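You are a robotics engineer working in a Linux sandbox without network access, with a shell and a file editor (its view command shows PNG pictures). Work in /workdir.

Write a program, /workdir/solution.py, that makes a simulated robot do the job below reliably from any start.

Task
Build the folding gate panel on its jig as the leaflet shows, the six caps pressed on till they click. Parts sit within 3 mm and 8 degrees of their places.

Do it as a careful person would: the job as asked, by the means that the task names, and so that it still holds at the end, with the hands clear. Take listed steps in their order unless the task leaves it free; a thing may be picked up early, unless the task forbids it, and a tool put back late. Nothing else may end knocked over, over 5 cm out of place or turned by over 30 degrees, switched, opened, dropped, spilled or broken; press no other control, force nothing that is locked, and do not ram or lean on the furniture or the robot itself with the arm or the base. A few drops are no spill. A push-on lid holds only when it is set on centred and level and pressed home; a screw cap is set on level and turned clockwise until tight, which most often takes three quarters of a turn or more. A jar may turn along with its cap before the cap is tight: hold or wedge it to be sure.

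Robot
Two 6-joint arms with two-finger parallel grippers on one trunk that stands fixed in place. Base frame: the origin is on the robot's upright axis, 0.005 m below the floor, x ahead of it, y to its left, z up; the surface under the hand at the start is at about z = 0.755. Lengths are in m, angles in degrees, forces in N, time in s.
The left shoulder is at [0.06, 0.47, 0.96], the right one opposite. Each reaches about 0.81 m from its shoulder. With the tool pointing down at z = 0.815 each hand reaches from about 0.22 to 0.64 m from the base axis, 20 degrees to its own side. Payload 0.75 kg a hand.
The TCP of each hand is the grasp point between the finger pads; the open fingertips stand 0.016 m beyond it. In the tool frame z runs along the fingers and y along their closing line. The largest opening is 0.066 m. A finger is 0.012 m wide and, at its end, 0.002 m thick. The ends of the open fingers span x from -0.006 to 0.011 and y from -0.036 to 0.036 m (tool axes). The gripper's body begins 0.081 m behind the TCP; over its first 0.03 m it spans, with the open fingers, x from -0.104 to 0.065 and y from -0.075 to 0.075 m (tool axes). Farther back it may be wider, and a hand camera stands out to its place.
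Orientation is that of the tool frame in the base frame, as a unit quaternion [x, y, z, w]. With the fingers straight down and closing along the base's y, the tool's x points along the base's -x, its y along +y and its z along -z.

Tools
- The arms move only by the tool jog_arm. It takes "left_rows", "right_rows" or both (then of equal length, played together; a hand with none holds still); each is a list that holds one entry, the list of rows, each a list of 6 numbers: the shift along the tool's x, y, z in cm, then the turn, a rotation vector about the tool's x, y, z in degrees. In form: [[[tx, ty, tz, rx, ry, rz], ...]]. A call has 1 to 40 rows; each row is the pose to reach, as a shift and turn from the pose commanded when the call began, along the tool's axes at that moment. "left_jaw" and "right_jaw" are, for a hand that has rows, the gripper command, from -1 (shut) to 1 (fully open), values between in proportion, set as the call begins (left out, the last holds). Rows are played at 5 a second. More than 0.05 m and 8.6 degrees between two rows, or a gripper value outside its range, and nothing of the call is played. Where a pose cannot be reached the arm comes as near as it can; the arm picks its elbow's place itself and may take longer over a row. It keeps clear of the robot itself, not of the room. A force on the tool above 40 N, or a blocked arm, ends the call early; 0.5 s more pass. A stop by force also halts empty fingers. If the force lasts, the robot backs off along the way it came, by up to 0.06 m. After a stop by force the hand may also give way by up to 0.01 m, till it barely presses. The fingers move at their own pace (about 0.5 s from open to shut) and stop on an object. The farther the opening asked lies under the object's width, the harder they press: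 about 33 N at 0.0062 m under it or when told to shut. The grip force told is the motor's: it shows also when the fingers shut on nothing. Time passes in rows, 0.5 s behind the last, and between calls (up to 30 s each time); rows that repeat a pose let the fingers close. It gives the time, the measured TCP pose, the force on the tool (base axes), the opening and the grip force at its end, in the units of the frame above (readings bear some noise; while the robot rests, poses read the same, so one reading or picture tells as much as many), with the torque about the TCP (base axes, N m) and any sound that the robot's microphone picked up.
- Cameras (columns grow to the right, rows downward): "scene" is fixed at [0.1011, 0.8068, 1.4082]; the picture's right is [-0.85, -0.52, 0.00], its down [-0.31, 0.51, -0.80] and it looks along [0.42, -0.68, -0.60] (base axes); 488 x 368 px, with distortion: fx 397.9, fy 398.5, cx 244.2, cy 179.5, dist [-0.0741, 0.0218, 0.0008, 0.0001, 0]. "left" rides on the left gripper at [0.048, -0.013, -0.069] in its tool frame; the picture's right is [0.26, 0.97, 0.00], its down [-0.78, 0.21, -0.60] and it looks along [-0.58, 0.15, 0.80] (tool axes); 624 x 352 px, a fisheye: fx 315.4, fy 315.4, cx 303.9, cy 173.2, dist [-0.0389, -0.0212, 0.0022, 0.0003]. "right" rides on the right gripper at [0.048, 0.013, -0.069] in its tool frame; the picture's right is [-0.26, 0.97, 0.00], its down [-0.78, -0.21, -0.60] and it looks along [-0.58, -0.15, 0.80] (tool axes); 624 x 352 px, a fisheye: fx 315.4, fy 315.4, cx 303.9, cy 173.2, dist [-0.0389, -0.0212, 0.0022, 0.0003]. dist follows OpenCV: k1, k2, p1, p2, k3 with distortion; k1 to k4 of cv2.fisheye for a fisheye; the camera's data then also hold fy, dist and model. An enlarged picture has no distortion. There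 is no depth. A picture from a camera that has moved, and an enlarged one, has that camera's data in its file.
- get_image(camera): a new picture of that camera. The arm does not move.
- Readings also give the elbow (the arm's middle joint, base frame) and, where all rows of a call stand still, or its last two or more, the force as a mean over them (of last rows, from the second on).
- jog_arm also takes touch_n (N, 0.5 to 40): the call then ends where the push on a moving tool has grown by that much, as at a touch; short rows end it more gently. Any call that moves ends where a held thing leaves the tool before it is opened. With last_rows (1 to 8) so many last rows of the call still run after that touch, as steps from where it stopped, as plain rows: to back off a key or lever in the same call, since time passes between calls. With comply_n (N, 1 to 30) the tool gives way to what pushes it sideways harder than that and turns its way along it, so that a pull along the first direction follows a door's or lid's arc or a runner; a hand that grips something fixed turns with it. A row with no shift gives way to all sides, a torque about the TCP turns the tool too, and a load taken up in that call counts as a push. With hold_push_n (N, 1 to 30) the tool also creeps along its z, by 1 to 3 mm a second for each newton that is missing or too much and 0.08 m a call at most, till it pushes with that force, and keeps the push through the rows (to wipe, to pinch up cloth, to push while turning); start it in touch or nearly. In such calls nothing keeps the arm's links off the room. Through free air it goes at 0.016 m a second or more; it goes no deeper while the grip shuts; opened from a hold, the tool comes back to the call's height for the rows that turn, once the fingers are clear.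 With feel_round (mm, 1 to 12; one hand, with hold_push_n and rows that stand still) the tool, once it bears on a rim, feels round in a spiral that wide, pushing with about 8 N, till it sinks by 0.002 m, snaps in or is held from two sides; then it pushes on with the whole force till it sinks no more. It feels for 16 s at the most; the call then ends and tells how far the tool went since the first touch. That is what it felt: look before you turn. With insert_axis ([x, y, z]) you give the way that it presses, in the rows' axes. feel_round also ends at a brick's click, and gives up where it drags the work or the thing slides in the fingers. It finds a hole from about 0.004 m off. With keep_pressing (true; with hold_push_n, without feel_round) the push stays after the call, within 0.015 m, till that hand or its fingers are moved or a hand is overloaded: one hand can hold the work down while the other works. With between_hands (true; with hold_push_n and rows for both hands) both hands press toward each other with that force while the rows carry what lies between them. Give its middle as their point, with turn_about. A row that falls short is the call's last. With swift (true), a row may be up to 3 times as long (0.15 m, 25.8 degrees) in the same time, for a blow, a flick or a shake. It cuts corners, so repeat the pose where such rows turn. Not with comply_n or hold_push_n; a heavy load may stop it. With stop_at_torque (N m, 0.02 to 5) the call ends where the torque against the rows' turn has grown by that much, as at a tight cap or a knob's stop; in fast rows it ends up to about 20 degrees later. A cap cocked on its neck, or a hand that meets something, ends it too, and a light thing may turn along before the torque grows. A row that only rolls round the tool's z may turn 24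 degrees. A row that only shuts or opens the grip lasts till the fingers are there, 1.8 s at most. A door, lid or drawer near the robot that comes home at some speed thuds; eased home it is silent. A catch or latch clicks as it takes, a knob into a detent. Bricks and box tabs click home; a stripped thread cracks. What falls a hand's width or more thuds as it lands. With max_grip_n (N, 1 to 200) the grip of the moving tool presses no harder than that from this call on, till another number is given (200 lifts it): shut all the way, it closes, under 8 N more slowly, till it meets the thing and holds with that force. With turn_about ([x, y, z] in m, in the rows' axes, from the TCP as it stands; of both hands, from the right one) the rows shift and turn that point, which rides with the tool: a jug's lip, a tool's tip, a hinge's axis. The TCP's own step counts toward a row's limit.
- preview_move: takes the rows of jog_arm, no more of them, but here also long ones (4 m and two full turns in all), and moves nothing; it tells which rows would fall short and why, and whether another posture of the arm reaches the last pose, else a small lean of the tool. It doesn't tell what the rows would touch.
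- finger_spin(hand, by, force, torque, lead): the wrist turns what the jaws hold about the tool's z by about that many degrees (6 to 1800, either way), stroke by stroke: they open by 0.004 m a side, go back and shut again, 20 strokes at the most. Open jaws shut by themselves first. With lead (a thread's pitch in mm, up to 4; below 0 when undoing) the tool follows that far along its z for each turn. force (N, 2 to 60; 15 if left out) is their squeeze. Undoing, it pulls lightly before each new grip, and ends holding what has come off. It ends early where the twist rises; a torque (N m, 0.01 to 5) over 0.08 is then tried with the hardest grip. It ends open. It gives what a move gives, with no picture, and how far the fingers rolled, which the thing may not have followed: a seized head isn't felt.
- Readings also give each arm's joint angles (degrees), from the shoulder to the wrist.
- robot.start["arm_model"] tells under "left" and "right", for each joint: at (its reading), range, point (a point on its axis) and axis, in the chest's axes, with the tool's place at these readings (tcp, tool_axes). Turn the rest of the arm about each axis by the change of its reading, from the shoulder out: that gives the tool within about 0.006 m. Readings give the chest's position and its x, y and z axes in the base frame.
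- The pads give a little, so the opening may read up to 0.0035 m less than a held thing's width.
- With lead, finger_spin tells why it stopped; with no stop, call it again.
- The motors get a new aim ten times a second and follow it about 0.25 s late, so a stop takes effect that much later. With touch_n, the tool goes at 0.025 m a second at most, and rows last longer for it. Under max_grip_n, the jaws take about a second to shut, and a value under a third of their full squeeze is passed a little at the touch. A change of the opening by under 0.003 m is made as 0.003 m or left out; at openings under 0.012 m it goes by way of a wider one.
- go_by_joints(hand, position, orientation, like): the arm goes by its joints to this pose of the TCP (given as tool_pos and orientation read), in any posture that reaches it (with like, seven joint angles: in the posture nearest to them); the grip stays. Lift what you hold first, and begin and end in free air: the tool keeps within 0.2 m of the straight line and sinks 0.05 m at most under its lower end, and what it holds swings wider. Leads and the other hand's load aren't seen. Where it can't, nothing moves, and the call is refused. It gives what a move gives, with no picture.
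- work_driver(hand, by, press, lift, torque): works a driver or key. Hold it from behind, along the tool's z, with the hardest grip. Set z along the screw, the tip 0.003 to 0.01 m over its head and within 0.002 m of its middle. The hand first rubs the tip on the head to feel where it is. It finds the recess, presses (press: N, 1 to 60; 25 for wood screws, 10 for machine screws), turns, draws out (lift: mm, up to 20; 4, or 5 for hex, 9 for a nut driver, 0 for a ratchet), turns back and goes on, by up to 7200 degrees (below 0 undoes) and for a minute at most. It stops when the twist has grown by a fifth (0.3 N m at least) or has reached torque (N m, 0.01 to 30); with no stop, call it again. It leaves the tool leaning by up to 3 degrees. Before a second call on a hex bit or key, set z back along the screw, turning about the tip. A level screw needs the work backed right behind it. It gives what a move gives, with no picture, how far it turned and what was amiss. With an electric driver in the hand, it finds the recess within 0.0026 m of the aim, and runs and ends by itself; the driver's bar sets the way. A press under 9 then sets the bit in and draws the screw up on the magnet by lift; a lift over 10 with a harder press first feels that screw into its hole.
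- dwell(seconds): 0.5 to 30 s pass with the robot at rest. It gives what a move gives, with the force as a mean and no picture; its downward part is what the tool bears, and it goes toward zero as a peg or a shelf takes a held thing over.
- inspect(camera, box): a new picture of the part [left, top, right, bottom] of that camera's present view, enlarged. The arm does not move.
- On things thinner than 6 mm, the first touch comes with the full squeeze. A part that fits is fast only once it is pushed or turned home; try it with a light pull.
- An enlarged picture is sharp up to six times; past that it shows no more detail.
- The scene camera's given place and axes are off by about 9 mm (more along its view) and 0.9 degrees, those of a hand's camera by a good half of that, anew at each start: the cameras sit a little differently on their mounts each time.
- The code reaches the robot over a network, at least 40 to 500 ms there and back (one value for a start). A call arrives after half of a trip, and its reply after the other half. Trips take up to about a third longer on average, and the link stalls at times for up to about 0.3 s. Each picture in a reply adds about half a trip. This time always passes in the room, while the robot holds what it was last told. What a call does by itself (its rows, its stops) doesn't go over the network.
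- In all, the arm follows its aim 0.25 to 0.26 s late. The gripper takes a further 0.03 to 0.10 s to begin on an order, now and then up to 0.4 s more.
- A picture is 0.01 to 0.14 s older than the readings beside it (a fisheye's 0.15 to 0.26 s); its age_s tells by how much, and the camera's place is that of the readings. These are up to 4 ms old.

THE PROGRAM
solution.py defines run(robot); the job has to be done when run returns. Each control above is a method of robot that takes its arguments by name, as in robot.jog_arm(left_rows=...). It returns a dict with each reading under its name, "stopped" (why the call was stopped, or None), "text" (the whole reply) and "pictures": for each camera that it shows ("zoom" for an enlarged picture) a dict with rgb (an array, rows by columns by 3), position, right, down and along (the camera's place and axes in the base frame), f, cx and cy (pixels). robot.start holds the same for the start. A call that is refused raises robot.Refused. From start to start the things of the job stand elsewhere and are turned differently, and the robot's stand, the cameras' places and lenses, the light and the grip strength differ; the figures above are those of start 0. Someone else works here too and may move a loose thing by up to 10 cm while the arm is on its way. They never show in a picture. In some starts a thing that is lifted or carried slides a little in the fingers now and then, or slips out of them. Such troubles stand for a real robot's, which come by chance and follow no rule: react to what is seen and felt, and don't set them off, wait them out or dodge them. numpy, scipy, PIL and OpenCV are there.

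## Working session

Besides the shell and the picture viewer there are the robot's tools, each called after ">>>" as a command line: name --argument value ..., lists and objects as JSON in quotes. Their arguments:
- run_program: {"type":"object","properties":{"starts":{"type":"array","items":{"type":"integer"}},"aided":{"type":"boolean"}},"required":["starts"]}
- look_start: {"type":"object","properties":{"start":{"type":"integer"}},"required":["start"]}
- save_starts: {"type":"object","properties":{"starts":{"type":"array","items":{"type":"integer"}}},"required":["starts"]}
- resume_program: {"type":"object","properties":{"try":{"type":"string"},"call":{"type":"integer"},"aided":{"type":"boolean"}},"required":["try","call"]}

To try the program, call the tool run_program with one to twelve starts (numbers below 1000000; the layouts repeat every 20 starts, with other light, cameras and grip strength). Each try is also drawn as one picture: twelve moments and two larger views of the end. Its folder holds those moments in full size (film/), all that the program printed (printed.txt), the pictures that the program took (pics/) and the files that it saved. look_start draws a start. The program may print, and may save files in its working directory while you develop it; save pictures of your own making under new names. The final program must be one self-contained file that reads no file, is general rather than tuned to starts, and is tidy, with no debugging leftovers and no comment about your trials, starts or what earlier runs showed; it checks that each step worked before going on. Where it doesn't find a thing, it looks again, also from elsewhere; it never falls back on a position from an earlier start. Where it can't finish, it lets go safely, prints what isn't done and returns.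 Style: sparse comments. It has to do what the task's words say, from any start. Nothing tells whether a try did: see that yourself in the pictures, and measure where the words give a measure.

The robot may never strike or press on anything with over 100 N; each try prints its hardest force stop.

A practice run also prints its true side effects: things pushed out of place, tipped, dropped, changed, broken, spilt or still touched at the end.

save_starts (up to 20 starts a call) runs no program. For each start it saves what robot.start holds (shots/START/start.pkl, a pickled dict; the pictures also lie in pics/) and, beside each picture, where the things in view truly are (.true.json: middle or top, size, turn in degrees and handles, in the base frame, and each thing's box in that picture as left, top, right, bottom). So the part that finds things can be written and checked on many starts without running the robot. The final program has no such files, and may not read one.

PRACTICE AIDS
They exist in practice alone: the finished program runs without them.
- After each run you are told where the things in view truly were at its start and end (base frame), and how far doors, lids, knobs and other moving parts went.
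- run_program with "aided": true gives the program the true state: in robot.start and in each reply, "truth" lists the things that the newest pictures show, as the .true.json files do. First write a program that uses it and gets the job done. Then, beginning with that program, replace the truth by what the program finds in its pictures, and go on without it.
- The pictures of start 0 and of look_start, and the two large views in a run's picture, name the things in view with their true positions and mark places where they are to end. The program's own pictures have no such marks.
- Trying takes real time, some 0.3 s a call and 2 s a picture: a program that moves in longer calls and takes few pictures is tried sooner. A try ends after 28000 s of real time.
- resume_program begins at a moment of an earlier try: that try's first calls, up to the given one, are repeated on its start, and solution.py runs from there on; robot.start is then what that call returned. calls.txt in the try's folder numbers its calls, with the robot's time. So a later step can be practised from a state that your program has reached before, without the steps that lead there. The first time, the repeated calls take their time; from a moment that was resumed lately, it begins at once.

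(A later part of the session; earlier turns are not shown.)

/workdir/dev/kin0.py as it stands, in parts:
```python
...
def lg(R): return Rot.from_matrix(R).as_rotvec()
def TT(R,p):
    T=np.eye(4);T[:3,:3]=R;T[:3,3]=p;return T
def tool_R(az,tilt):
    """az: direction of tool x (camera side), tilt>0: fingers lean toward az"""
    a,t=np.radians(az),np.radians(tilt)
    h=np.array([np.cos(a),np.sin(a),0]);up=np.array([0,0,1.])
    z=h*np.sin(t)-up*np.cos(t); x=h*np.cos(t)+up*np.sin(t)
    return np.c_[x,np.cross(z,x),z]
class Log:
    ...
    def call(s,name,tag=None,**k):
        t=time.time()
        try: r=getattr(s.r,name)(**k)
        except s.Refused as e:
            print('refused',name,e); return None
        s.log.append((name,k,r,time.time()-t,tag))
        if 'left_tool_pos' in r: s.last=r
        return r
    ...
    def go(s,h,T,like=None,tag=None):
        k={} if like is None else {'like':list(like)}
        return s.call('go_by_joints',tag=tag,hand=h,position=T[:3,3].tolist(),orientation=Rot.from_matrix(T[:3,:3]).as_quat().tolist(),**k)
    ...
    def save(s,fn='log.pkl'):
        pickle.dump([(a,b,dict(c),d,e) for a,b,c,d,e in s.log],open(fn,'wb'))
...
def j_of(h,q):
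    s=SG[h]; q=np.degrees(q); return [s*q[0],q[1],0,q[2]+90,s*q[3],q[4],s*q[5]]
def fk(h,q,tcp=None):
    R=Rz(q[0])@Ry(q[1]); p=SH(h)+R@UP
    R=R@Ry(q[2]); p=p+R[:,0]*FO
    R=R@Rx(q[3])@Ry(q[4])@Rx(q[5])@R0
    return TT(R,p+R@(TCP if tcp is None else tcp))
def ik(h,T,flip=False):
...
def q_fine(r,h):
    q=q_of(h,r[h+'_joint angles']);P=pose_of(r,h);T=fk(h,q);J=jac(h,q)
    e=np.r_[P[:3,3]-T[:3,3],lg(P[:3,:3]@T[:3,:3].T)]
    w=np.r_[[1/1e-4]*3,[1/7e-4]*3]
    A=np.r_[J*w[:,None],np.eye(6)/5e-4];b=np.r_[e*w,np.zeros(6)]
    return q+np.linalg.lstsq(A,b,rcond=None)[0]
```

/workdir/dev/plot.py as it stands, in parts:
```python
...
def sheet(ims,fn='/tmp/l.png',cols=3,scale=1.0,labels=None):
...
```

```bash
cd /workdir; cat dev/geo0.py; cat dev/plot.py; cat solution.py; ls /tmp/bundle.pkl
```

```text
from vis0 import *
G=dict(jx=150,jy=125,jh=12,jb=1,pitch=122,ny=0,ni=8.8,no=15,nt=12,nl=87,nh=21,nc=17,ei=110.8,eo=117,et=114,ew=15,
  pw=8,pl=110,ph=14,pb=.6,py=86,pr=3,pt=31,pc=29,prt=1.8,
  sw=8,sl=105,st=4,sr=3.6,rr=3,rt=10,rc=8.5,rrt=1.8,
  wr=8,wt=4,wb=.4,wh=3.6,cr=7.6,ch=14,cc=12,crt=6,
  ax0=-125,ax1=85,ay=125,ah=11,ab=.8,bx0=-90,bx1=140,by=125)
def shapes(G):
    g=type('g',(),G); S={}
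    J=[Solid(block(-g.jx,g.jx,-g.jy,g.jy,0,g.jh,g.jb),JIG)]
    for x in(-g.pitch,0,g.pitch):
        for e in(-1,1):
            for s in(-1,1):
                J.append(Solid([[x+s*a,g.ny+e*y,z] for y in(g.nl,g.ei) for a,z in((g.ni,g.jh),(g.no,g.jh),(g.no,g.nh),(g.nt,g.nh),(g.ni,g.nc))],STEEL))
            J.append(Solid([[x+a,g.ny+e*y,z] for a in(-g.ew,g.ew) for y,z in((g.ei,g.jh),(g.eo,g.jh),(g.eo,g.nh),(g.et,g.nh),(g.ei,g.nc))],STEEL))
    S['gate jig']=J
    S['gate post']=[Solid(block(-g.pw,g.pw,-g.pl,g.pl,0,g.ph,g.pb),GREEN)]+[Solid(lathe([(g.pr,g.ph),(g.pr,g.pc),(g.prt,g.pt)],0,y),STEEL) for y in(-g.py,g.py)]
    bar=np.concatenate([lathe([(g.sw,0),(g.sw,g.st)],0,y) for y in(-g.sl,g.sl)]); ends=[(0,-g.sl,g.sr),(0,g.sl,g.sr)]
    S['plain slat']=[Solid(bar,ZINC,ends+[(0,0,g.sr)])]
    S['riveted slat']=[Solid(bar,ZINC,ends),Solid(lathe([(g.rr,g.st),(g.rr,g.rc),(g.rrt,g.rt)]),BRASS)]
    S['brass spacer']=[Solid(lathe([(g.wr-g.wb,0),(g.wr,g.wb),(g.wr,g.wt-g.wb),(g.wr-g.wb,g.wt)]),BRASS,[(0,0,g.wh)])]
    S['press cap']=[Solid(lathe([(g.cr,0),(g.cr,g.cc),(g.crt,g.ch)]),BLACK)]
    S['trayA']=[Solid(block(g.ax0,g.ax1,-g.ay,g.ay,0,g.ah,g.ab),WOOD)]
    S['trayB']=[Solid(block(g.bx0,g.bx1,-g.by,g.by,0,g.ah,g.ab),WOOD)]
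    return S
MOUNT={'left':TT(rv(np.radians([-31.2,-24.0,72.39])),np.array([46.9,-13.6,-69.05])*MM),'right':TT(rv(np.radians([-25.73,-33.4,100.85])),np.array([47.75,13.4,-68.48])*MM)}
def hand_mask(w):
    return [Solid([[x,s*(w/2+y),z] for x,y,z in[(-10,-4,20),(10,-4,20),(-10,7,20),(10,7,20),(-25,-4,-60),(25,-4,-60),(-25,40,-60),(25,40,-60)]],HIDDEN,traced=False) for s in(-1,1)]
def truth_bodies(T,S):
    B=[Body(t['name'],S[t['name']],TT(Rz(np.radians(t['yaw'])),[*t['centre'][:2],t['foot_top_z'][0]])) for t in T]
    z=B[0].T[2,3]
    P=[b for b in B if b.kind=='gate post']; B.append(Body('trayA',S['trayA'],TT(P[0].T[:3,:3],[*np.mean([b.T[:2,3] for b in P],0),z])))
    P=[b for b in B if 'slat' in b.kind]; B.append(Body('trayB',S['trayB'],TT(P[0].T[:3,:3],[*np.mean([b.T[:2,3] for b in P],0),z])))
    return B
import numpy as np, cv2
def plots(P,fn,cols=3,W=460,H=300):
    out=np.full((H*((len(P)+cols-1)//cols),W*cols,3),255,np.uint8)
    C=[(200,0,0),(0,0,220),(0,150,0),(150,0,150),(0,140,200),(90,90,90)]
    for i,(title,S) in enumerate(P):
        im=out[H*(i//cols):H*(i//cols+1),W*(i%cols):W*(i%cols+1)]
        X=np.concatenate([s[0] for s in S]);Y=np.concatenate([s[1] for s in S])
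        x0,x1,y0,y1=X.min(),X.max()+1e-9,Y.min(),Y.max()+1e-9
        f=lambda x,y:(int(50+(x-x0)/(x1-x0)*(W-60)),int(H-22-(y-y0)/(y1-y0)*(H-44)))
        for t in np.linspace(0,1,5):
            x=x0+t*(x1-x0);y=y0+t*(y1-y0)
            cv2.line(im,f(x,y0),f(x,y1),(225,)*3);cv2.line(im,f(x0,y),f(x1,y),(225,)*3)
            cv2.putText(im,'%.3g'%x,(f(x,y0)[0]-22,H-6),0,.38,(0,0,0));cv2.putText(im,'%.3g'%y,(2,f(x0,y)[1]+4),0,.38,(0,0,0))
        cv2.putText(im,title,(60,14),0,.45,(0,0,0))
        for k,s in enumerate(S):
            p=[f(x,y) for x,y in zip(s[0],s[1])]
            for a in p: cv2.circle(im,a,2,C[k%6],-1)
            if len(s)<3:
                for a,b in zip(p,p[1:]): cv2.line(im,a,b,C[k%6],1,cv2.LINE_AA)
    cv2.imwrite(fn,out)
def sheet(ims,fn='/tmp/l.png',cols=3,scale=1.0,labels=None):
    ims=[cv2.resize(i,None,fx=scale,fy=scale,interpolation=cv2.INTER_AREA if scale<1 else cv2.INTER_CUBIC) for i in ims]
    ims=[np.dstack([i]*3) if i.ndim==2 else i for i in ims]
    H=max(i.shape[0] for i in ims);W=max(i.shape[1] for i in ims)
    out=np.zeros((H*((len(ims)+cols-1)//cols),W*min(cols,len(ims)),3),np.uint8)
    for k,i in enumerate(ims):
        y,x=H*(k//cols),W*(k%cols); out[y:y+i.shape[0],x:x+i.shape[1]]=i[...,::-1]
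        if labels is not None: cv2.putText(out,str(labels[k]),(x+3,y+16),0,.55,(0,255,255),1,cv2.LINE_AA)
    cv2.imwrite(fn,out)
import sys; sys.path.insert(0,'/workdir/dev')
from kin0 import *
np.set_printoptions(precision=2,suppress=True,linewidth=200)
def run(robot):
    L=Log(robot);h='left'
    c=ik(h,TT(tool_R(-5,30),[.5,.15,.85]))
    L.go(h,fk(h,c),like=j_of(h,c))
    for j in (5,4,3,0):
        for d in [.1]*10+[-.1]*10+[2,-2]:
            c[j]+=np.radians(d); r=L.go(h,fk(h,c),like=j_of(h,c),tag=(j,c.copy()))
        print(r['time_s'],L.log[-1][3])
    L.save()
/tmp/bundle.pkl
```

View /workdir/start0/pics/000_scene.png

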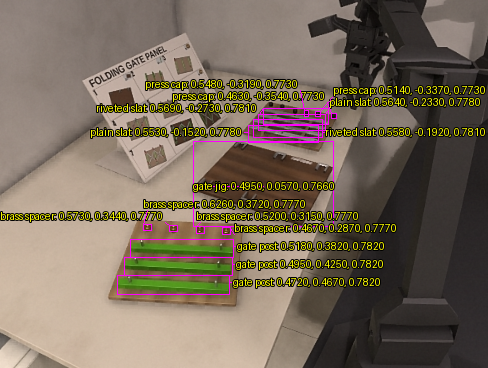

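```bash
cd /workdir; cp /tmp/bundle.pkl dev/bundle.pkl; ls runs/005_start19 runs/005_start19/pics | head -60; cat > /tmp/a.py <<'E'
import sys,json,glob,pickle; sys.path.insert(0,'/workdir/dev')
import numpy as np
for s in range(20):
    T={}
    for f in glob.glob(f'/workdir/shots/{s}/pics/*.true.json'):
        d=json.load(open(f)); d=d if isinstance(d,list) else d.get('things',d)
        for t in d: T[(t['name'],tuple(np.round(t['centre'],3)))]=t
    o=[]
    for n in ['gate jig','gate post','plain slat']:
        P=[t for k,t in T.items() if k[0]==n]
        if P: o.append('%s(%d) %s yaw %.0f'%(n[-4:],len(P),np.round(np.mean([t['centre'][:2] for t in P],0),2),P[0]['yaw']))
    print(s,*o,sorted({k[0] for k in T}-{'gate jig','gate post','plain slat','riveted slat','brass spacer','press cap'}))
E
python /tmp/a.py
```

```text
runs/005_start19:
calls.txt
film
film.png
log.pkl
pics
printed.txt
solution.py

runs/005_start19/pics:
000_left.json
000_left.png
000_right.json
000_right.png
000_scene.json
000_scene.png
002_left.json
002_left.png
005_left.json
005_left.png
007_left.json
007_left.png
010_left.json
010_left.png
012_left.json
012_left.png
013_zoom.json
013_zoom.png
016_left.json
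016_left.png
017_zoom.json
017_zoom.png
019_left.json
019_left.png
020_zoom.json
020_zoom.png
023_left.json
023_left.png
024_zoom.json
024_zoom.png
026_left.json
026_left.png
027_zoom.json
027_zoom.png
029_left.json
029_left.png
030_zoom.json
030_zoom.png
033_left.json
033_left.png
034_zoom.json
034_zoom.png
036_left.json
036_left.png
038_left.json
038_left.png
041_left.json
041_left.png
042_zoom.json
042_zoom.png
0  jig(1) [0.5  0.06] yaw 5 post(3) [0.49 0.42] yaw -62 slat(2) [ 0.56 -0.19] yaw -82 []
1  jig(1) [ 0.45 -0.65] yaw -146 post(3) [ 0.76 -0.45] yaw -133 slat(2) [ 0.29 -0.85] yaw -137 []
2  jig(1) [ 0.49 -0.08] yaw 168 post(3) [0.54 0.26] yaw -97 slat(2) [ 0.46 -0.35] yaw -105 []
3  jig(1) [0.53 0.01] yaw -84 post(3) [0.49 0.36] yaw -102 slat(2) [ 0.54 -0.24] yaw -84 []
4  jig(1) [ 0.5  -0.22] yaw -179 post(3) [0.6  0.12] yaw -117 slat(2) [ 0.47 -0.46] yaw -99 []
5  jig(1) [0.44 0.  ] yaw -20 post(3) [0.44 0.35] yaw -87 slat(2) [ 0.45 -0.25] yaw -88 []
6  jig(1) [0.52 0.06] yaw -80 post(3) [0.5  0.44] yaw -105 slat(2) [ 0.55 -0.18] yaw -83 []
7  jig(1) [0.42 0.05] yaw -79 post(3) [0.32 0.39] yaw -73 slat(2) [ 0.45 -0.2 ] yaw -79 []
8  jig(1) [0.41 0.  ] yaw -87 post(3) [0.34 0.37] yaw -89 slat(2) [ 0.4  -0.25] yaw -87 []
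9  jig(1) [ 0.45 -0.04] yaw -91 post(3) [0.41 0.32] yaw -103 slat(2) [ 0.42 -0.29] yaw -91 []
10  jig(1) [0.44 0.02] yaw -86 post(3) [0.43 0.39] yaw -105 slat(2) [ 0.44 -0.23] yaw -86 []
11  jig(1) [0.52 0.08] yaw -78 post(3) [0.44 0.4 ] yaw -79 slat(2) [ 0.56 -0.16] yaw -78 []
12  jig(1) [ 0.47 -0.08] yaw -3 post(3) [0.49 0.25] yaw -91 slat(2) [ 0.48 -0.31] yaw -95 []
13  jig(1) [0.53 0.03] yaw -83 post(3) [0.48 0.37] yaw -69 slat(2) [ 0.54 -0.22] yaw -83 []
14  jig(1) [ 0.47 -0.09] yaw -93 post(3) [0.44 0.25] yaw -79 slat(2) [ 0.43 -0.35] yaw -87 []
15  jig(1) [ 0.52 -0.04] yaw 14 post(3) [0.56 0.33] yaw -77 slat(2) [ 0.53 -0.27] yaw -89 []
16  jig(1) [0.45 0.03] yaw -81 post(3) [0.37 0.37] yaw -82 slat(2) [ 0.47 -0.22] yaw -81 []
17  jig(1) [ 0.43 -0.03] yaw -93 post(3) [0.43 0.31] yaw -81 slat(2) [ 0.4  -0.28] yaw -93 []
18  jig(1) [ 0.46 -0.02] yaw -87 post(3) [0.45 0.35] yaw -74 slat(2) [ 0.46 -0.28] yaw -87 ['gate slat board']
19  jig(1) [0.45 0.02] yaw -85 post(3) [0.4  0.35] yaw -74 slat(2) [ 0.45 -0.23] yaw -85 []
```

```bash
cd /workdir; cat > /tmp/a.py <<'E'
import sys,pickle,json,glob; sys.path.insert(0,'/workdir/dev')
from kin0 import *
np.set_printoptions(precision=2,suppress=True,linewidth=200)
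L=pickle.load(open('runs/010_start19/log.pkl','rb'));h='left'
c0=None
for n,k,r,dt,tag in L[2:]:
    j,c=tag;q=q_fine(r,h)
    if c0 is None:c0=c.copy();q0=q.copy();print(np.degrees(c))
    if j in(5,4): print(j,'%.2f'%np.degrees(c-c0)[j],np.degrees(q-q0))
print(L[3][2]['text'][:600])
for f in glob.glob('shots/18/pics/*.true.json'):
    d=json.load(open(f)); d=d if isinstance(d,list) else d.get('things',d)
    print([t for t in d if 'board' in t['name']])
E
python /tmp/a.py
```

```text
[-42.43  31.69   0.78  30.42  36.88 121.4 ]
5 0.00 [0. 0. 0. 0. 0. 0.]
5 0.10 [0. 0. 0. 0. 0. 0.]
5 0.20 [0. 0. 0. 0. 0. 0.]
5 0.30 [ 0.11 -0.01  0.02 -0.3  -0.2   0.82]
5 0.40 [ 0.11 -0.01  0.01 -0.3  -0.2   0.82]
5 0.50 [ 0.11 -0.01  0.01 -0.3  -0.2   0.82]
5 0.60 [ 0.11 -0.01  0.01 -0.3  -0.2   0.82]
5 0.70 [ 0.11 -0.01  0.01 -0.3  -0.2   0.82]
5 0.80 [ 0.2  -0.02  0.02 -0.54 -0.29  1.59]
5 0.90 [ 0.2  -0.02  0.02 -0.54 -0.29  1.59]
5 0.80 [ 0.2  -0.02  0.02 -0.54 -0.29  1.59]
5 0.70 [ 0.2  -0.02  0.02 -0.54 -0.29  1.59]
5 0.60 [ 0.2  -0.03  0.02 -0.51 -0.3   1.1 ]
5 0.50 [ 0.2  -0.03  0.02 -0.51 -0.3   1.1 ]
5 0.40 [ 0.2  -0.03  0.02 -0.51 -0.3   1.1 ]
5 0.30 [ 0.2  -0.04  0.02 -0.51 -0.29  1.1 ]
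5 0.20 [ 0.2  -0.04  0.02 -0.51 -0.29  1.1 ]
5 0.10 [ 0.2  -0.06  0.03 -0.51 -0.28  0.68]
5 0.00 [ 0.2  -0.06  0.03 -0.51 -0.28  0.68]
5 -0.10 [ 0.2  -0.06  0.03 -0.51 -0.28  0.68]
5 1.90 [ 0.2  -0.09  0.08 -0.61 -0.03  2.71]
5 -0.10 [ 0.21 -0.07  0.07  0.1  -0.13  0.2 ]
4 0.10 [ 0.21 -0.06  0.11  0.1  -0.2   0.2 ]
4 0.20 [ 0.21 -0.06  0.11  0.1  -0.2   0.2 ]
4 0.30 [ 0.21 -0.06  0.11  0.09  0.12  0.3 ]
4 0.40 [ 0.2  -0.07  0.12  0.09  0.12  0.3 ]
4 0.50 [ 0.2  -0.07  0.12  0.09  0.12  0.3 ]
4 0.60 [ 0.2  -0.1   0.34  0.06  0.12  0.18]
4 0.70 [ 0.2  -0.1   0.34  0.06  0.12  0.18]
4 0.80 [ 0.2  -0.07  0.31 -0.23  0.62  0.7 ]
4 0.90 [ 0.21 -0.08  0.3  -0.32  0.7   0.69]
4 1.00 [ 0.21 -0.08  0.3  -0.32  0.7   0.69]
4 0.90 [ 0.21 -0.08  0.3  -0.32  0.7   0.69]
4 0.80 [ 0.22 -0.08  0.31 -0.32  0.71  0.69]
4 0.70 [ 0.22 -0.08  0.31 -0.32  0.71  0.69]
4 0.60 [ 0.21 -0.08  0.32 -0.32  0.63  0.69]
4 0.50 [ 0.21 -0.08  0.32 -0.32  0.63  0.69]
4 0.40 [ 0.21 -0.08  0.32 -0.32  0.63  0.69]
4 0.30 [ 0.21 -0.08  0.32 -0.32  0.63  0.69]
4 0.20 [ 0.2  -0.1   0.33 -0.32  0.05  0.4 ]
4 0.10 [ 0.19 -0.1   0.32 -0.32  0.04  0.4 ]
4 0.00 [ 0.19 -0.1   0.32 -0.32  0.04  0.4 ]
4 2.00 [ 0.21 -0.11  0.3  -0.11  1.59  0.32]
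4 0.00 [ 0.19 -0.09  0.3  -0.43  0.11  0.71]
time_s: 4.9
left_tool_pos: [0.4953, 0.152, 0.8313]
left_orientation: [0.968, -0.045, 0.246, 0.0]
left_wrist_force: [9.9, -9.6, -5.3]
left_ft_torque: [0.21, 0.06, 0.06]
left_gripper_width: 0.066
left_grip_force: 0.1
left_joint angles: [42.7, 33.6, 0.0, 90.9, -30.6, 37.0, -121.0]
left_elbow: [0.2179, 0.3238, 1.1771]
right_tool_pos: [0.3518, -0.2812, 1.0857]
right_orientation: [-0.002, 1.0, -0.003, -0.007]
right_wrist_force: [3.2, 2.0, 2.8]
right_ft_torque: [-0.13, 0.07, -0.01]
right_gripper_width: 0.066
right_grip_force: 0.1
right_joint angles: [32.8, -1.5, 0.0, 86.9, 0.2, 95.5, 32.6]
right_elbo
[{'name': 'gate slat board', 'centre': [0.461, -0.326, 0.766], 'size': [0.23, 0.25, 0.021], 'yaw': -87.0, 'tilt': 0, 'foot_top_z': [0.756, 0.777], 'box': [243, 124, 308, 178]}]
[{'name': 'gate slat board', 'centre': [0.461, -0.326, 0.766], 'size': [0.23, 0.25, 0.021], 'yaw': -87.0, 'tilt': 0, 'foot_top_z': [0.756, 0.777], 'box': [238, -53, 493, 204]}]
[{'name': 'gate slat board', 'centre': [0.461, -0.326, 0.766], 'size': [0.23, 0.25, 0.021], 'yaw': -87.0, 'tilt': 0, 'foot_top_z': [0.756, 0.777], 'box': [-25, -69, 139, 173]}]
```

```bash
cd /workdir; cat > /tmp/a.py <<'E'
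import sys,pickle,json,glob; sys.path.insert(0,'/workdir/dev')
from kin0 import *
np.set_printoptions(precision=2,suppress=True,linewidth=200)
L=pickle.load(open('runs/010_start19/log.pkl','rb'));h='left'
qp=None
for n,k,r,dt,tag in L[2:]:
    j,c=tag;q=q_fine(r,h);R=fk(h,c)[:3,:3]
    if qp is not None and j in (5,4,0):
        d=np.degrees(q-qp); w=np.degrees(lg(fk(h,q)[:3,:3]@fk(h,qp)[:3,:3].T))
        print(j,np.round(Rot.from_matrix(R).as_euler('xyz')*100,2),np.round(np.array(k['orientation'])*100,2),*((d,w) if abs(d).max()>.04 else ()),round(r['time_s']-tp,1))
    qp=q;tp=r['time_s']
E
python /tmp/a.py
```

```text
5 [-313.96  -52.36   -9.13] [96.49 -4.38 25.86  1.08] 0.9
5 [-313.86  -52.36   -9.33] [96.49 -4.47 25.86  1.06] 0.9
5 [-313.76  -52.36   -9.53] [96.49 -4.55 25.86  1.04] [ 0.11 -0.01  0.02 -0.3  -0.2   0.82] [ 0.06  0.07 -0.52] 0.9
5 [-313.66  -52.36   -9.73] [96.48 -4.63 25.86  1.02] 0.9
5 [-313.55  -52.36   -9.94] [96.48 -4.72 25.86  0.99] 0.9
5 [-313.45  -52.36  -10.14] [96.47 -4.8  25.86  0.97] 0.9
5 [-313.35  -52.35  -10.34] [96.47 -4.89 25.86  0.95] 0.9
5 [-313.25  -52.35  -10.54] [96.46 -4.97 25.87  0.93] [ 0.09 -0.01  0.01 -0.24 -0.09  0.77] [ 0.14  0.07 -0.49] 0.9
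5 [-313.15  -52.35  -10.74] [96.46 -5.06 25.87  0.9 ] 0.9
5 [-313.25  -52.35  -10.54] [96.46 -4.97 25.87  0.93] 1.0
5 [-313.35  -52.35  -10.34] [96.47 -4.89 25.86  0.95] 0.8
5 [-313.45  -52.36  -10.14] [96.47 -4.8  25.86  0.97] [-0.   -0.01  0.    0.02 -0.01 -0.5 ] [-0.23 -0.01  0.42] 0.9
5 [-313.55  -52.36   -9.94] [96.48 -4.72 25.86  0.99] 1.0
5 [-313.66  -52.36   -9.73] [96.48 -4.63 25.86  1.02] 0.9
5 [-313.76  -52.36   -9.53] [96.49 -4.55 25.86  1.04] 0.9
5 [-313.86  -52.36   -9.33] [96.49 -4.47 25.86  1.06] 0.9
5 [-313.96  -52.36   -9.13] [96.49 -4.38 25.86  1.08] [ 0.01 -0.02  0.01  0.    0.01 -0.41] [-0.19  0.01  0.37] 0.9
5 [-314.06  -52.36   -8.93] [96.5  -4.3  25.86  1.11] 0.9
5 [314.16 -52.36  -8.73] [96.5  -4.21 25.86  1.13] 0.9
5 [-312.14  -52.32  -12.76] [96.41 -5.9  25.87  0.68] [-0.01 -0.04  0.05 -0.09  0.25  2.03] [ 1.11  0.12 -1.64] 0.9
5 [314.16 -52.36  -8.73] [96.5  -4.21 25.86  1.13] [ 0.01  0.02 -0.01  0.71 -0.11 -2.51] [-0.84 -0.37  1.78] 1.0
4 [-314.01  -52.27   -8.73] [96.51 -4.19 25.82  1.06] [ 0.01  0.01  0.03 -0.   -0.07 -0.  ] [-0.03  0.   -0.02] 0.9
4 [-313.86  -52.18   -8.73] [96.53 -4.18 25.78  0.98] 0.9
4 [-313.71  -52.09   -8.73] [96.54 -4.16 25.74  0.91] [-0.    0.    0.01 -0.01  0.32  0.1 ] [0.3  0.15 0.06] 0.9
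4 [-313.56  -52.     -8.73] [96.55 -4.14 25.69  0.83] 0.9
4 [-313.41  -51.91   -8.72] [96.56 -4.12 25.65  0.76] 0.9
4 [-313.27  -51.82   -8.72] [96.57 -4.1  25.61  0.69] [-0.01 -0.03  0.22 -0.03 -0.   -0.12] [0.05 0.15 0.11] 0.9
4 [-313.12  -51.73   -8.72] [96.59 -4.08 25.57  0.61] 0.9
4 [-312.97  -51.63   -8.72] [96.6  -4.06 25.53  0.54] [ 0.01  0.02 -0.03 -0.29  0.5   0.52] [ 0.47  0.37 -0.08] 0.9
4 [-312.82  -51.54   -8.72] [96.61 -4.04 25.49  0.46] [ 0.01 -0.   -0.01 -0.09  0.08 -0.01] [-0.    0.08  0.1 ] 0.9
4 [-312.67  -51.45   -8.72] [96.62 -4.03 25.45  0.39] 0.9
4 [-312.82  -51.54   -8.72] [96.61 -4.04 25.49  0.46] 0.9
4 [-312.97  -51.63   -8.72] [96.6  -4.06 25.53  0.54] 0.9
4 [-313.12  -51.73   -8.72] [96.59 -4.08 25.57  0.61] 0.9
4 [-313.27  -51.82   -8.72] [96.57 -4.1  25.61  0.69] [-0.    0.    0.01 -0.   -0.07 -0.  ] [-0.05 -0.02 -0.03] 0.9
4 [-313.41  -51.91   -8.72] [96.56 -4.12 25.65  0.76] 0.9
4 [-313.56  -52.     -8.73] [96.55 -4.14 25.69  0.83] 0.9
4 [-313.71  -52.09   -8.73] [96.54 -4.16 25.74  0.91] 0.9
4 [-313.86  -52.18   -8.73] [96.53 -4.18 25.78  0.98] [-0.01 -0.02  0.01  0.   -0.59 -0.28] [-0.61 -0.27 -0.01] 1.0
4 [-314.01  -52.27   -8.73] [96.51 -4.19 25.82  1.06] 0.8
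4 [314.16 -52.36  -8.73] [96.5  -4.21 25.86  1.13] 1.0
4 [-311.19  -50.55   -8.7 ] [96.74 -3.84 25.04 -0.35] [ 0.02 -0.01 -0.02  0.21  1.55 -0.09] [1.3  0.55 0.62] 0.9
4 [314.16 -52.36  -8.73] [96.5  -4.21 25.86  1.13] [-0.02  0.02 -0.01 -0.32 -1.48  0.39] [-1.18 -0.48 -0.8 ] 1.0
0 [314.16 -52.36  -8.55] [96.5  -4.13 25.86  1.11] [ 0.   -0.    0.   -0.18  0.02  0.01] [-0.09  0.11  0.1 ] 0.9
0 [314.16 -52.36  -8.38] [96.51 -4.04 25.86  1.08] [ 0.07 -0.01 -0.   -0.09  0.    0.01] [-0.05  0.04  0.11] 1.0
0 [314.16 -52.36  -8.2 ] [96.51 -3.96 25.86  1.06] [ 0.09 -0.    0.02 -0.   -0.05  0.09] [ 0.02 -0.01 -0.01] 1.0
0 [314.16 -52.36  -8.03] [96.51 -3.88 25.86  1.04] [ 0.08 -0.02  0.02 -0.01  0.    0.09] [0.04 0.   0.01] 0.9
0 [314.16 -52.36  -7.85] [96.52 -3.79 25.86  1.02] [ 0.13  0.03 -0.03 -0.07 -0.    0.2 ] [ 0.05  0.03 -0.  ] 0.9
0 [314.16 -52.36  -7.68] [96.52 -3.71 25.86  0.99] [ 0.15 -0.01  0.01 -0.02 -0.02 -0.31] [-0.17  0.01  0.43] 0.9
0 [314.16 -52.36  -7.5 ] [96.52 -3.62 25.86  0.97] [ 0.1  -0.01  0.03 -0.   -0.1   0.02] [-0.06 -0.03  0.04] 0.9
0 [314.16 -52.36  -7.33] [96.53 -3.54 25.86  0.95] [ 0.1   0.01 -0.02  0.01  0.01 -0.  ] [ 0.01 -0.01  0.1 ] 0.9
0 [314.16 -52.36  -7.16] [96.53 -3.46 25.87  0.93] [ 0.12 -0.04  0.05 -0.03 -0.08  0.18] [ 0.01 -0.02 -0.05] 0.9
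0 [314.16 -52.36  -6.98] [96.53 -3.37 25.87  0.9 ] [ 0.12 -0.   -0.01 -0.12  0.11  0.17] [0.09 0.1  0.08] 0.9
0 [314.16 -52.36  -7.16] [96.53 -3.46 25.87  0.93] [-0.02  0.04 -0.02  0.56  0.18 -0.74] [ 0.15 -0.2   0.4 ] 0.9
0 [314.16 -52.36  -7.33] [96.53 -3.54 25.86  0.95] [ 0.01 -0.01  0.02  0.09 -0.08 -0.02] [-0.01 -0.07 -0.06] 0.9
0 [314.16 -52.36  -7.5 ] [96.52 -3.62 25.86  0.97] [-0.18  0.03 -0.05  0.12  0.07 -0.28] [-0.02 -0.05  0.03] 0.9
0 [314.16 -52.36  -7.68] [96.52 -3.71 25.86  0.99] [-0.02 -0.02  0.01 -0.32 -0.01  0.51] [ 0.04  0.16 -0.3 ] 0.9
0 [314.16 -52.36  -7.85] [96.52 -3.79 25.86  1.02] 0.9
0 [314.16 -52.36  -8.03] [96.51 -3.88 25.86  1.04] [-0.17  0.06 -0.05 -0.01  0.03 -0.12] [-0.03  0.03 -0.05] 0.9
0 [314.16 -52.36  -8.2 ] [96.51 -3.96 25.86  1.06] [ 0.02 -0.05  0.04 -0.1  -0.3   0.18] [-0.22 -0.1  -0.22] 0.9
0 [314.16 -52.36  -8.38] [96.51 -4.04 25.86  1.08] [-0.06 -0.03 -0.03  0.01 -0.    0.01] [-0.03 -0.05 -0.08] 1.0
0 [314.16 -52.36  -8.55] [96.5  -4.13 25.86  1.11] [-0.07  0.02 -0.01 -0.02 -0.01 -0.12] [-0.07  0.02  0.05] 0.9
0 [314.16 -52.36  -8.73] [96.5  -4.21 25.86  1.13] [-0.08 -0.03  0.04 -0.1  -0.    0.24] [ 0.06  0.06 -0.23] 0.9
0 [314.16 -52.36  -5.24] [96.56 -2.53 25.87  0.68] [ 1.69 -0.03  0.04  0.13 -0.   -0.01] [ 0.07 -0.06  1.62] 1.0
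0 [314.16 -52.36  -8.73] [96.5  -4.21 25.86  1.13] [-1.9   0.05 -0.06 -0.12  0.1   0.1 ] [ 0.04  0.1  -1.88] 0.9
```

```bash
cd /workdir; df -h . | tail -1; cat > solution.py <<'E'
import sys; sys.path.insert(0,'/workdir/dev')
from kin0 import *
np.set_printoptions(precision=2,suppress=True,linewidth=200)
def run(robot):
    L=Log(robot);h='left'
    L.go('right',TT(tool_R(180,0),[.34,-.37,1.1]))
    c=ik(h,TT(tool_R(-5,30),[.47,.08,.87]))
    L.go(h,fk(h,c),like=j_of(h,c))
    for ax in (5,4):
        for d in [.1]*16+[-.1]*12:
            row=[0]*6;row[ax]=d
            r=L.call('jog_arm',left_rows=[[row]],tag=(ax,d))
            L.call('inspect',camera=h,box=[60,0,548,352])
    L.save()
E
```

```text
/dev/vda        252G  1.8G   80G   3% /
```

>>> run_program --starts '[19]' --aided true

```text
start 19: the program ran to its end; ended at 72 s after 114 calls; force stops 0; side effects: none; picture: runs/011_start19/film.png
truly, at the start (base frame, m): gate jig middle [0.453, 0.021, 0.754], turned -85.0 degrees; gate post middle [0.414, 0.303, 0.77], turned -74.0 degrees; gate post middle [0.401, 0.349, 0.77], turned -74.0 degrees; gate post middle [0.388, 0.396, 0.77], turned -74.0 degrees; riveted slat middle [0.454, -0.229, 0.77], turned -85.0 degrees; plain slat middle [0.451, -0.188, 0.767], turned -85.0 degrees; riveted slat middle [0.461, -0.31, 0.77], turned -85.0 degrees; plain slat middle [0.458, -0.27, 0.767], turned -85.0 degrees; brass spacer middle [0.343, 0.221, 0.766], turned -74.0 degrees; brass spacer middle [0.401, 0.237, 0.766], turned -74.0 degrees; brass spacer middle [0.459, 0.254, 0.766], turned -74.0 degrees; brass spacer middle [0.516, 0.27, 0.766], turned -74.0 degrees; press cap middle [0.518, -0.37, 0.762], turned -85.0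 degrees; press cap middle [0.323, -0.323, 0.751], turned 24.0 degrees; press cap middle [0.445, -0.368, 0.762], turned 5.0 degrees; press cap middle [0.487, -0.364, 0.762], turned 5.0 degrees
truly, at the end (base frame, m): gate jig middle [0.453, 0.021, 0.754], turned -85.0 degrees; gate post middle [0.414, 0.303, 0.77], turned -74.0 degrees; gate post middle [0.401, 0.349, 0.77], turned -74.0 degrees; gate post middle [0.388, 0.396, 0.77], turned -74.0 degrees; riveted slat middle [0.454, -0.229, 0.77], turned -85.0 degrees; plain slat middle [0.451, -0.188, 0.767], turned -85.0 degrees; riveted slat middle [0.461, -0.31, 0.77], turned -85.0 degrees; plain slat middle [0.458, -0.27, 0.767], turned -85.0 degrees; brass spacer middle [0.343, 0.221, 0.766], turned -74.0 degrees; brass spacer middle [0.401, 0.237, 0.766], turned -74.0 degrees; brass spacer middle [0.459, 0.254, 0.766], turned -74.0 degrees; brass spacer middle [0.516, 0.27, 0.766], turned -74.0 degrees; press cap middle [0.518, -0.37, 0.762], turned -85.0 degrees; press cap middle [0.323, -0.323, 0.751], turned 24.0 degrees; press cap middle [0.445, -0.368, 0.762], turned 5.0 degrees; press cap middle [0.487, -0.364, 0.762], turned 5.0 degrees
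```

```bash
cd /workdir; cat > /tmp/a.py <<'E'
import sys,pickle,json,glob,cv2; sys.path.insert(0,'/workdir/dev')
from kin0 import *
np.set_printoptions(precision=2,suppress=True,linewidth=200)
L=pickle.load(open('runs/011_start19/log.pkl','rb'));h='left'
qp=None;ip=None
for a,b in zip(L[3::2],L[4::2]):
    r=a[2];q=q_fine(r,h);im=cv2.cvtColor(b[2]['pictures']['zoom']['rgb'],cv2.COLOR_RGB2GRAY)
    if qp is not None:
        p=cv2.goodFeaturesToTrack(ip,150,.02,8);p2,st,_=cv2.calcOpticalFlowPyrLK(ip,im,p,None)
        M,_=cv2.estimateAffinePartial2D(p-312,p2-312,ransacReprojThreshold=.5)
        d=np.degrees(q-qp)
        print(a[4],np.round(Rot.from_quat(r[h+'_orientation']).as_euler('xyz')*100,1),d if abs(d).max()>.03 else '','img %.2f'%np.degrees(M[1,0]),np.degrees(M[:,2]/237))
    qp=q;ip=im
E
python /tmp/a.py
```

```text
(5, 0.1) [-311.2  -49.8  -10. ]  img -0.02 [ 0.01 -0.01]
(5, 0.1) [-311.2  -49.8  -10. ]  img 0.00 [-0.01  0.01]
(5, 0.1) [-311.2  -49.8  -10. ]  img -0.00 [-0.    0.01]
(5, 0.1) [-310.7  -49.8  -11.2] [ 0.08  0.01 -0.01  0.02 -0.03  0.55] img -0.29 [0.3  0.24]
(5, 0.1) [-310.7  -49.8  -11.2]  img -0.00 [-0.    0.01]
(5, 0.1) [-310.7  -49.8  -11.2]  img -0.00 [-0.   -0.01]
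(5, 0.1) [-310.9  -49.8  -11.1] [ 0.   -0.    0.   -0.02 -0.1  -0.  ] img -0.09 [-0.18  0.05]
(5, 0.1) [-310.9  -49.8  -11.1]  img 0.01 [0.01 0.01]
(5, 0.1) [-310.8  -50.   -11.6] [ 0.01 -0.01  0.01  0.01 -0.09  0.28] img -0.27 [0.03 0.04]
(5, 0.1) [-310.8  -50.   -11.6]  img -0.00 [ 0.   -0.02]
(5, 0.1) [-310.8  -50.   -11.6]  img 0.01 [ 0.01 -0.  ]
(5, 0.1) [-309.5  -49.7  -13.4] [-0.01  0.    0.01  0.02  0.22  0.82] img -0.17 [0.81 0.03]
(5, 0.1) [-309.5  -49.7  -13.4] [-0.01  0.01 -0.03 -0.    0.06  0.  ] img -0.00 [ 0.02 -0.01]
(5, 0.1) [-309.5  -49.7  -13.4]  img 0.00 [0. 0.]
(5, 0.1) [-309.5  -49.7  -13.4]  img 0.01 [-0.  0.]
(5, -0.1) [-309.5  -49.7  -13.4]  img 0.01 [0.01 0.  ]
(5, -0.1) [-309.5  -49.7  -13.4]  img -0.00 [0.   0.03]
(5, -0.1) [-309.5  -49.7  -13.4]  img -0.00 [-0.01  0.  ]
(5, -0.1) [-309.5  -49.7  -13.4]  img -0.01 [-0.  0.]
(5, -0.1) [-309.9  -49.8  -12.7] [ 0.01 -0.01  0.01 -0.01 -0.   -0.31] img 0.28 [-0.18  0.03]
(5, -0.1) [-309.9  -49.8  -12.7]  img 0.00 [0. 0.]
(5, -0.1) [-309.9  -49.8  -12.7]  img -0.00 [-0.01 -0.01]
(5, -0.1) [-309.9  -49.8  -12.7]  img -0.00 [-0.  0.]
(5, -0.1) [-309.9  -49.8  -12.7]  img 0.00 [ 0. -0.]
(5, -0.1) [-310.3  -49.8  -11.9] [ 0.01  0.    0.02  0.   -0.08 -0.39] img 0.29 [-0.17  0.05]
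(5, -0.1) [-310.3  -49.8  -11.9]  img -0.01 [-0.01 -0.01]
(5, -0.1) [-310.3  -49.8  -11.9]  img -0.00 [ 0.   -0.01]
(4, 0.1) [-310.3  -49.8  -11.9]  img 0.01 [ 0.01 -0.01]
(4, 0.1) [-310.3  -49.8  -11.9]  img -0.00 [ 0. -0.]
(4, 0.1) [-310.3  -49.8  -11.9]  img 0.00 [ 0. -0.]
(4, 0.1) [-310.6  -50.2  -10.6] [ 0.    0.02  0.01  0.46  0.01 -0.93] img 0.55 [-0.06  0.54]
(4, 0.1) [-310.6  -50.2  -10.6]  img -0.00 [0.02 0.02]
(4, 0.1) [-310.6  -50.2  -10.6]  img -0.00 [ 0. -0.]
(4, 0.1) [-310.6  -50.2  -10.6]  img 0.01 [0.   0.01]
(4, 0.1) [-310.4  -50.6  -10.5] [ 0.   -0.03  0.29  0.42 -0.19 -0.49] img 0.20 [0.19 0.47]
(4, 0.1) [-310.5  -50.8  -10.3] [-0.    0.   -0.01  0.09 -0.01 -0.12] img 0.00 [-0.03  0.05]
(4, 0.1) [-310.7  -51.3  -10.8] [-0.   -0.11  0.41  0.38 -0.61 -0.1 ] img -0.30 [0.01 0.34]
(4, 0.1) [-310.7  -51.3  -10.8] [-0.   -0.03  0.03  0.02 -0.   -0.07] img -0.00 [ 0. -0.]
(4, 0.1) [-310.7  -51.3  -10.8]  img -0.00 [ 0. -0.]
(4, 0.1) [-310.7  -51.3  -10.8]  img -0.00 [ 0.02 -0.01]
(4, 0.1) [-310.8  -51.7  -10.4] [ 0.01 -0.   -0.04  0.3  -0.02 -0.4 ] img 0.27 [-0.09  0.5 ]
(4, 0.1) [-310.8  -51.7  -10.4] [-0.01  0.    0.01  0.06 -0.   -0.02] img -0.00 [-0.  0.]
(4, 0.1) [-310.8  -51.7  -10.4]  img -0.00 [ 0.01 -0.01]
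(4, -0.1) [-310.8  -51.7  -10.4]  img 0.00 [-0.   -0.01]
(4, -0.1) [-311.   -51.9  -10.4] [ 0.01 -0.04  0.2   0.06 -0.21 -0.17] img 0.04 [0.1 0. ]
(4, -0.1) [-311.   -51.9  -10.4]  img 0.00 [-0.01 -0.01]
(4, -0.1) [-311.   -51.9  -10.4]  img 0.00 [ 0. -0.]
(4, -0.1) [-311.   -51.9  -10.4]  img -0.00 [-0. -0.]
(4, -0.1) [-310.6  -51.3  -11.1] [-0.    0.    0.02 -0.42  0.04  0.68] img -0.25 [ 0.04 -0.59]
(4, -0.1) [-310.6  -51.3  -11.1]  img 0.00 [ 0.   -0.01]
(4, -0.1) [-310.6  -51.3  -11.1]  img 0.02 [-0.01  0.01]
(4, -0.1) [-310.7  -50.6  -11. ] [ 0.   -0.01  0.01 -0.48  0.19  0.31] img -0.01 [ 0.13 -0.41]
(4, -0.1) [-310.7  -50.6  -11. ]  img 0.00 [0. 0.]
(4, -0.1) [-310.7  -50.6  -11. ]  img -0.00 [-0. -0.]
(4, -0.1) [-310.7  -50.6  -11. ]  img -0.00 [-0.01 -0.01]
```

```bash
cd /workdir
cat > /tmp/a.py <<'E'
import sys,pickle,json,glob,cv2; sys.path.insert(0,'/workdir/dev')
from plot import *
ims=[]
for s in range(20):
    d=pickle.load(open(f'shots/{s}/start.pkl','rb'))
    ims.append(d['pictures']['left' if s not in(1,) else 'right']['rgb'])
sheet(ims,cols=4,scale=.7,labels=range(20))
E
python /tmp/a.py
```

```text
(no output)
```

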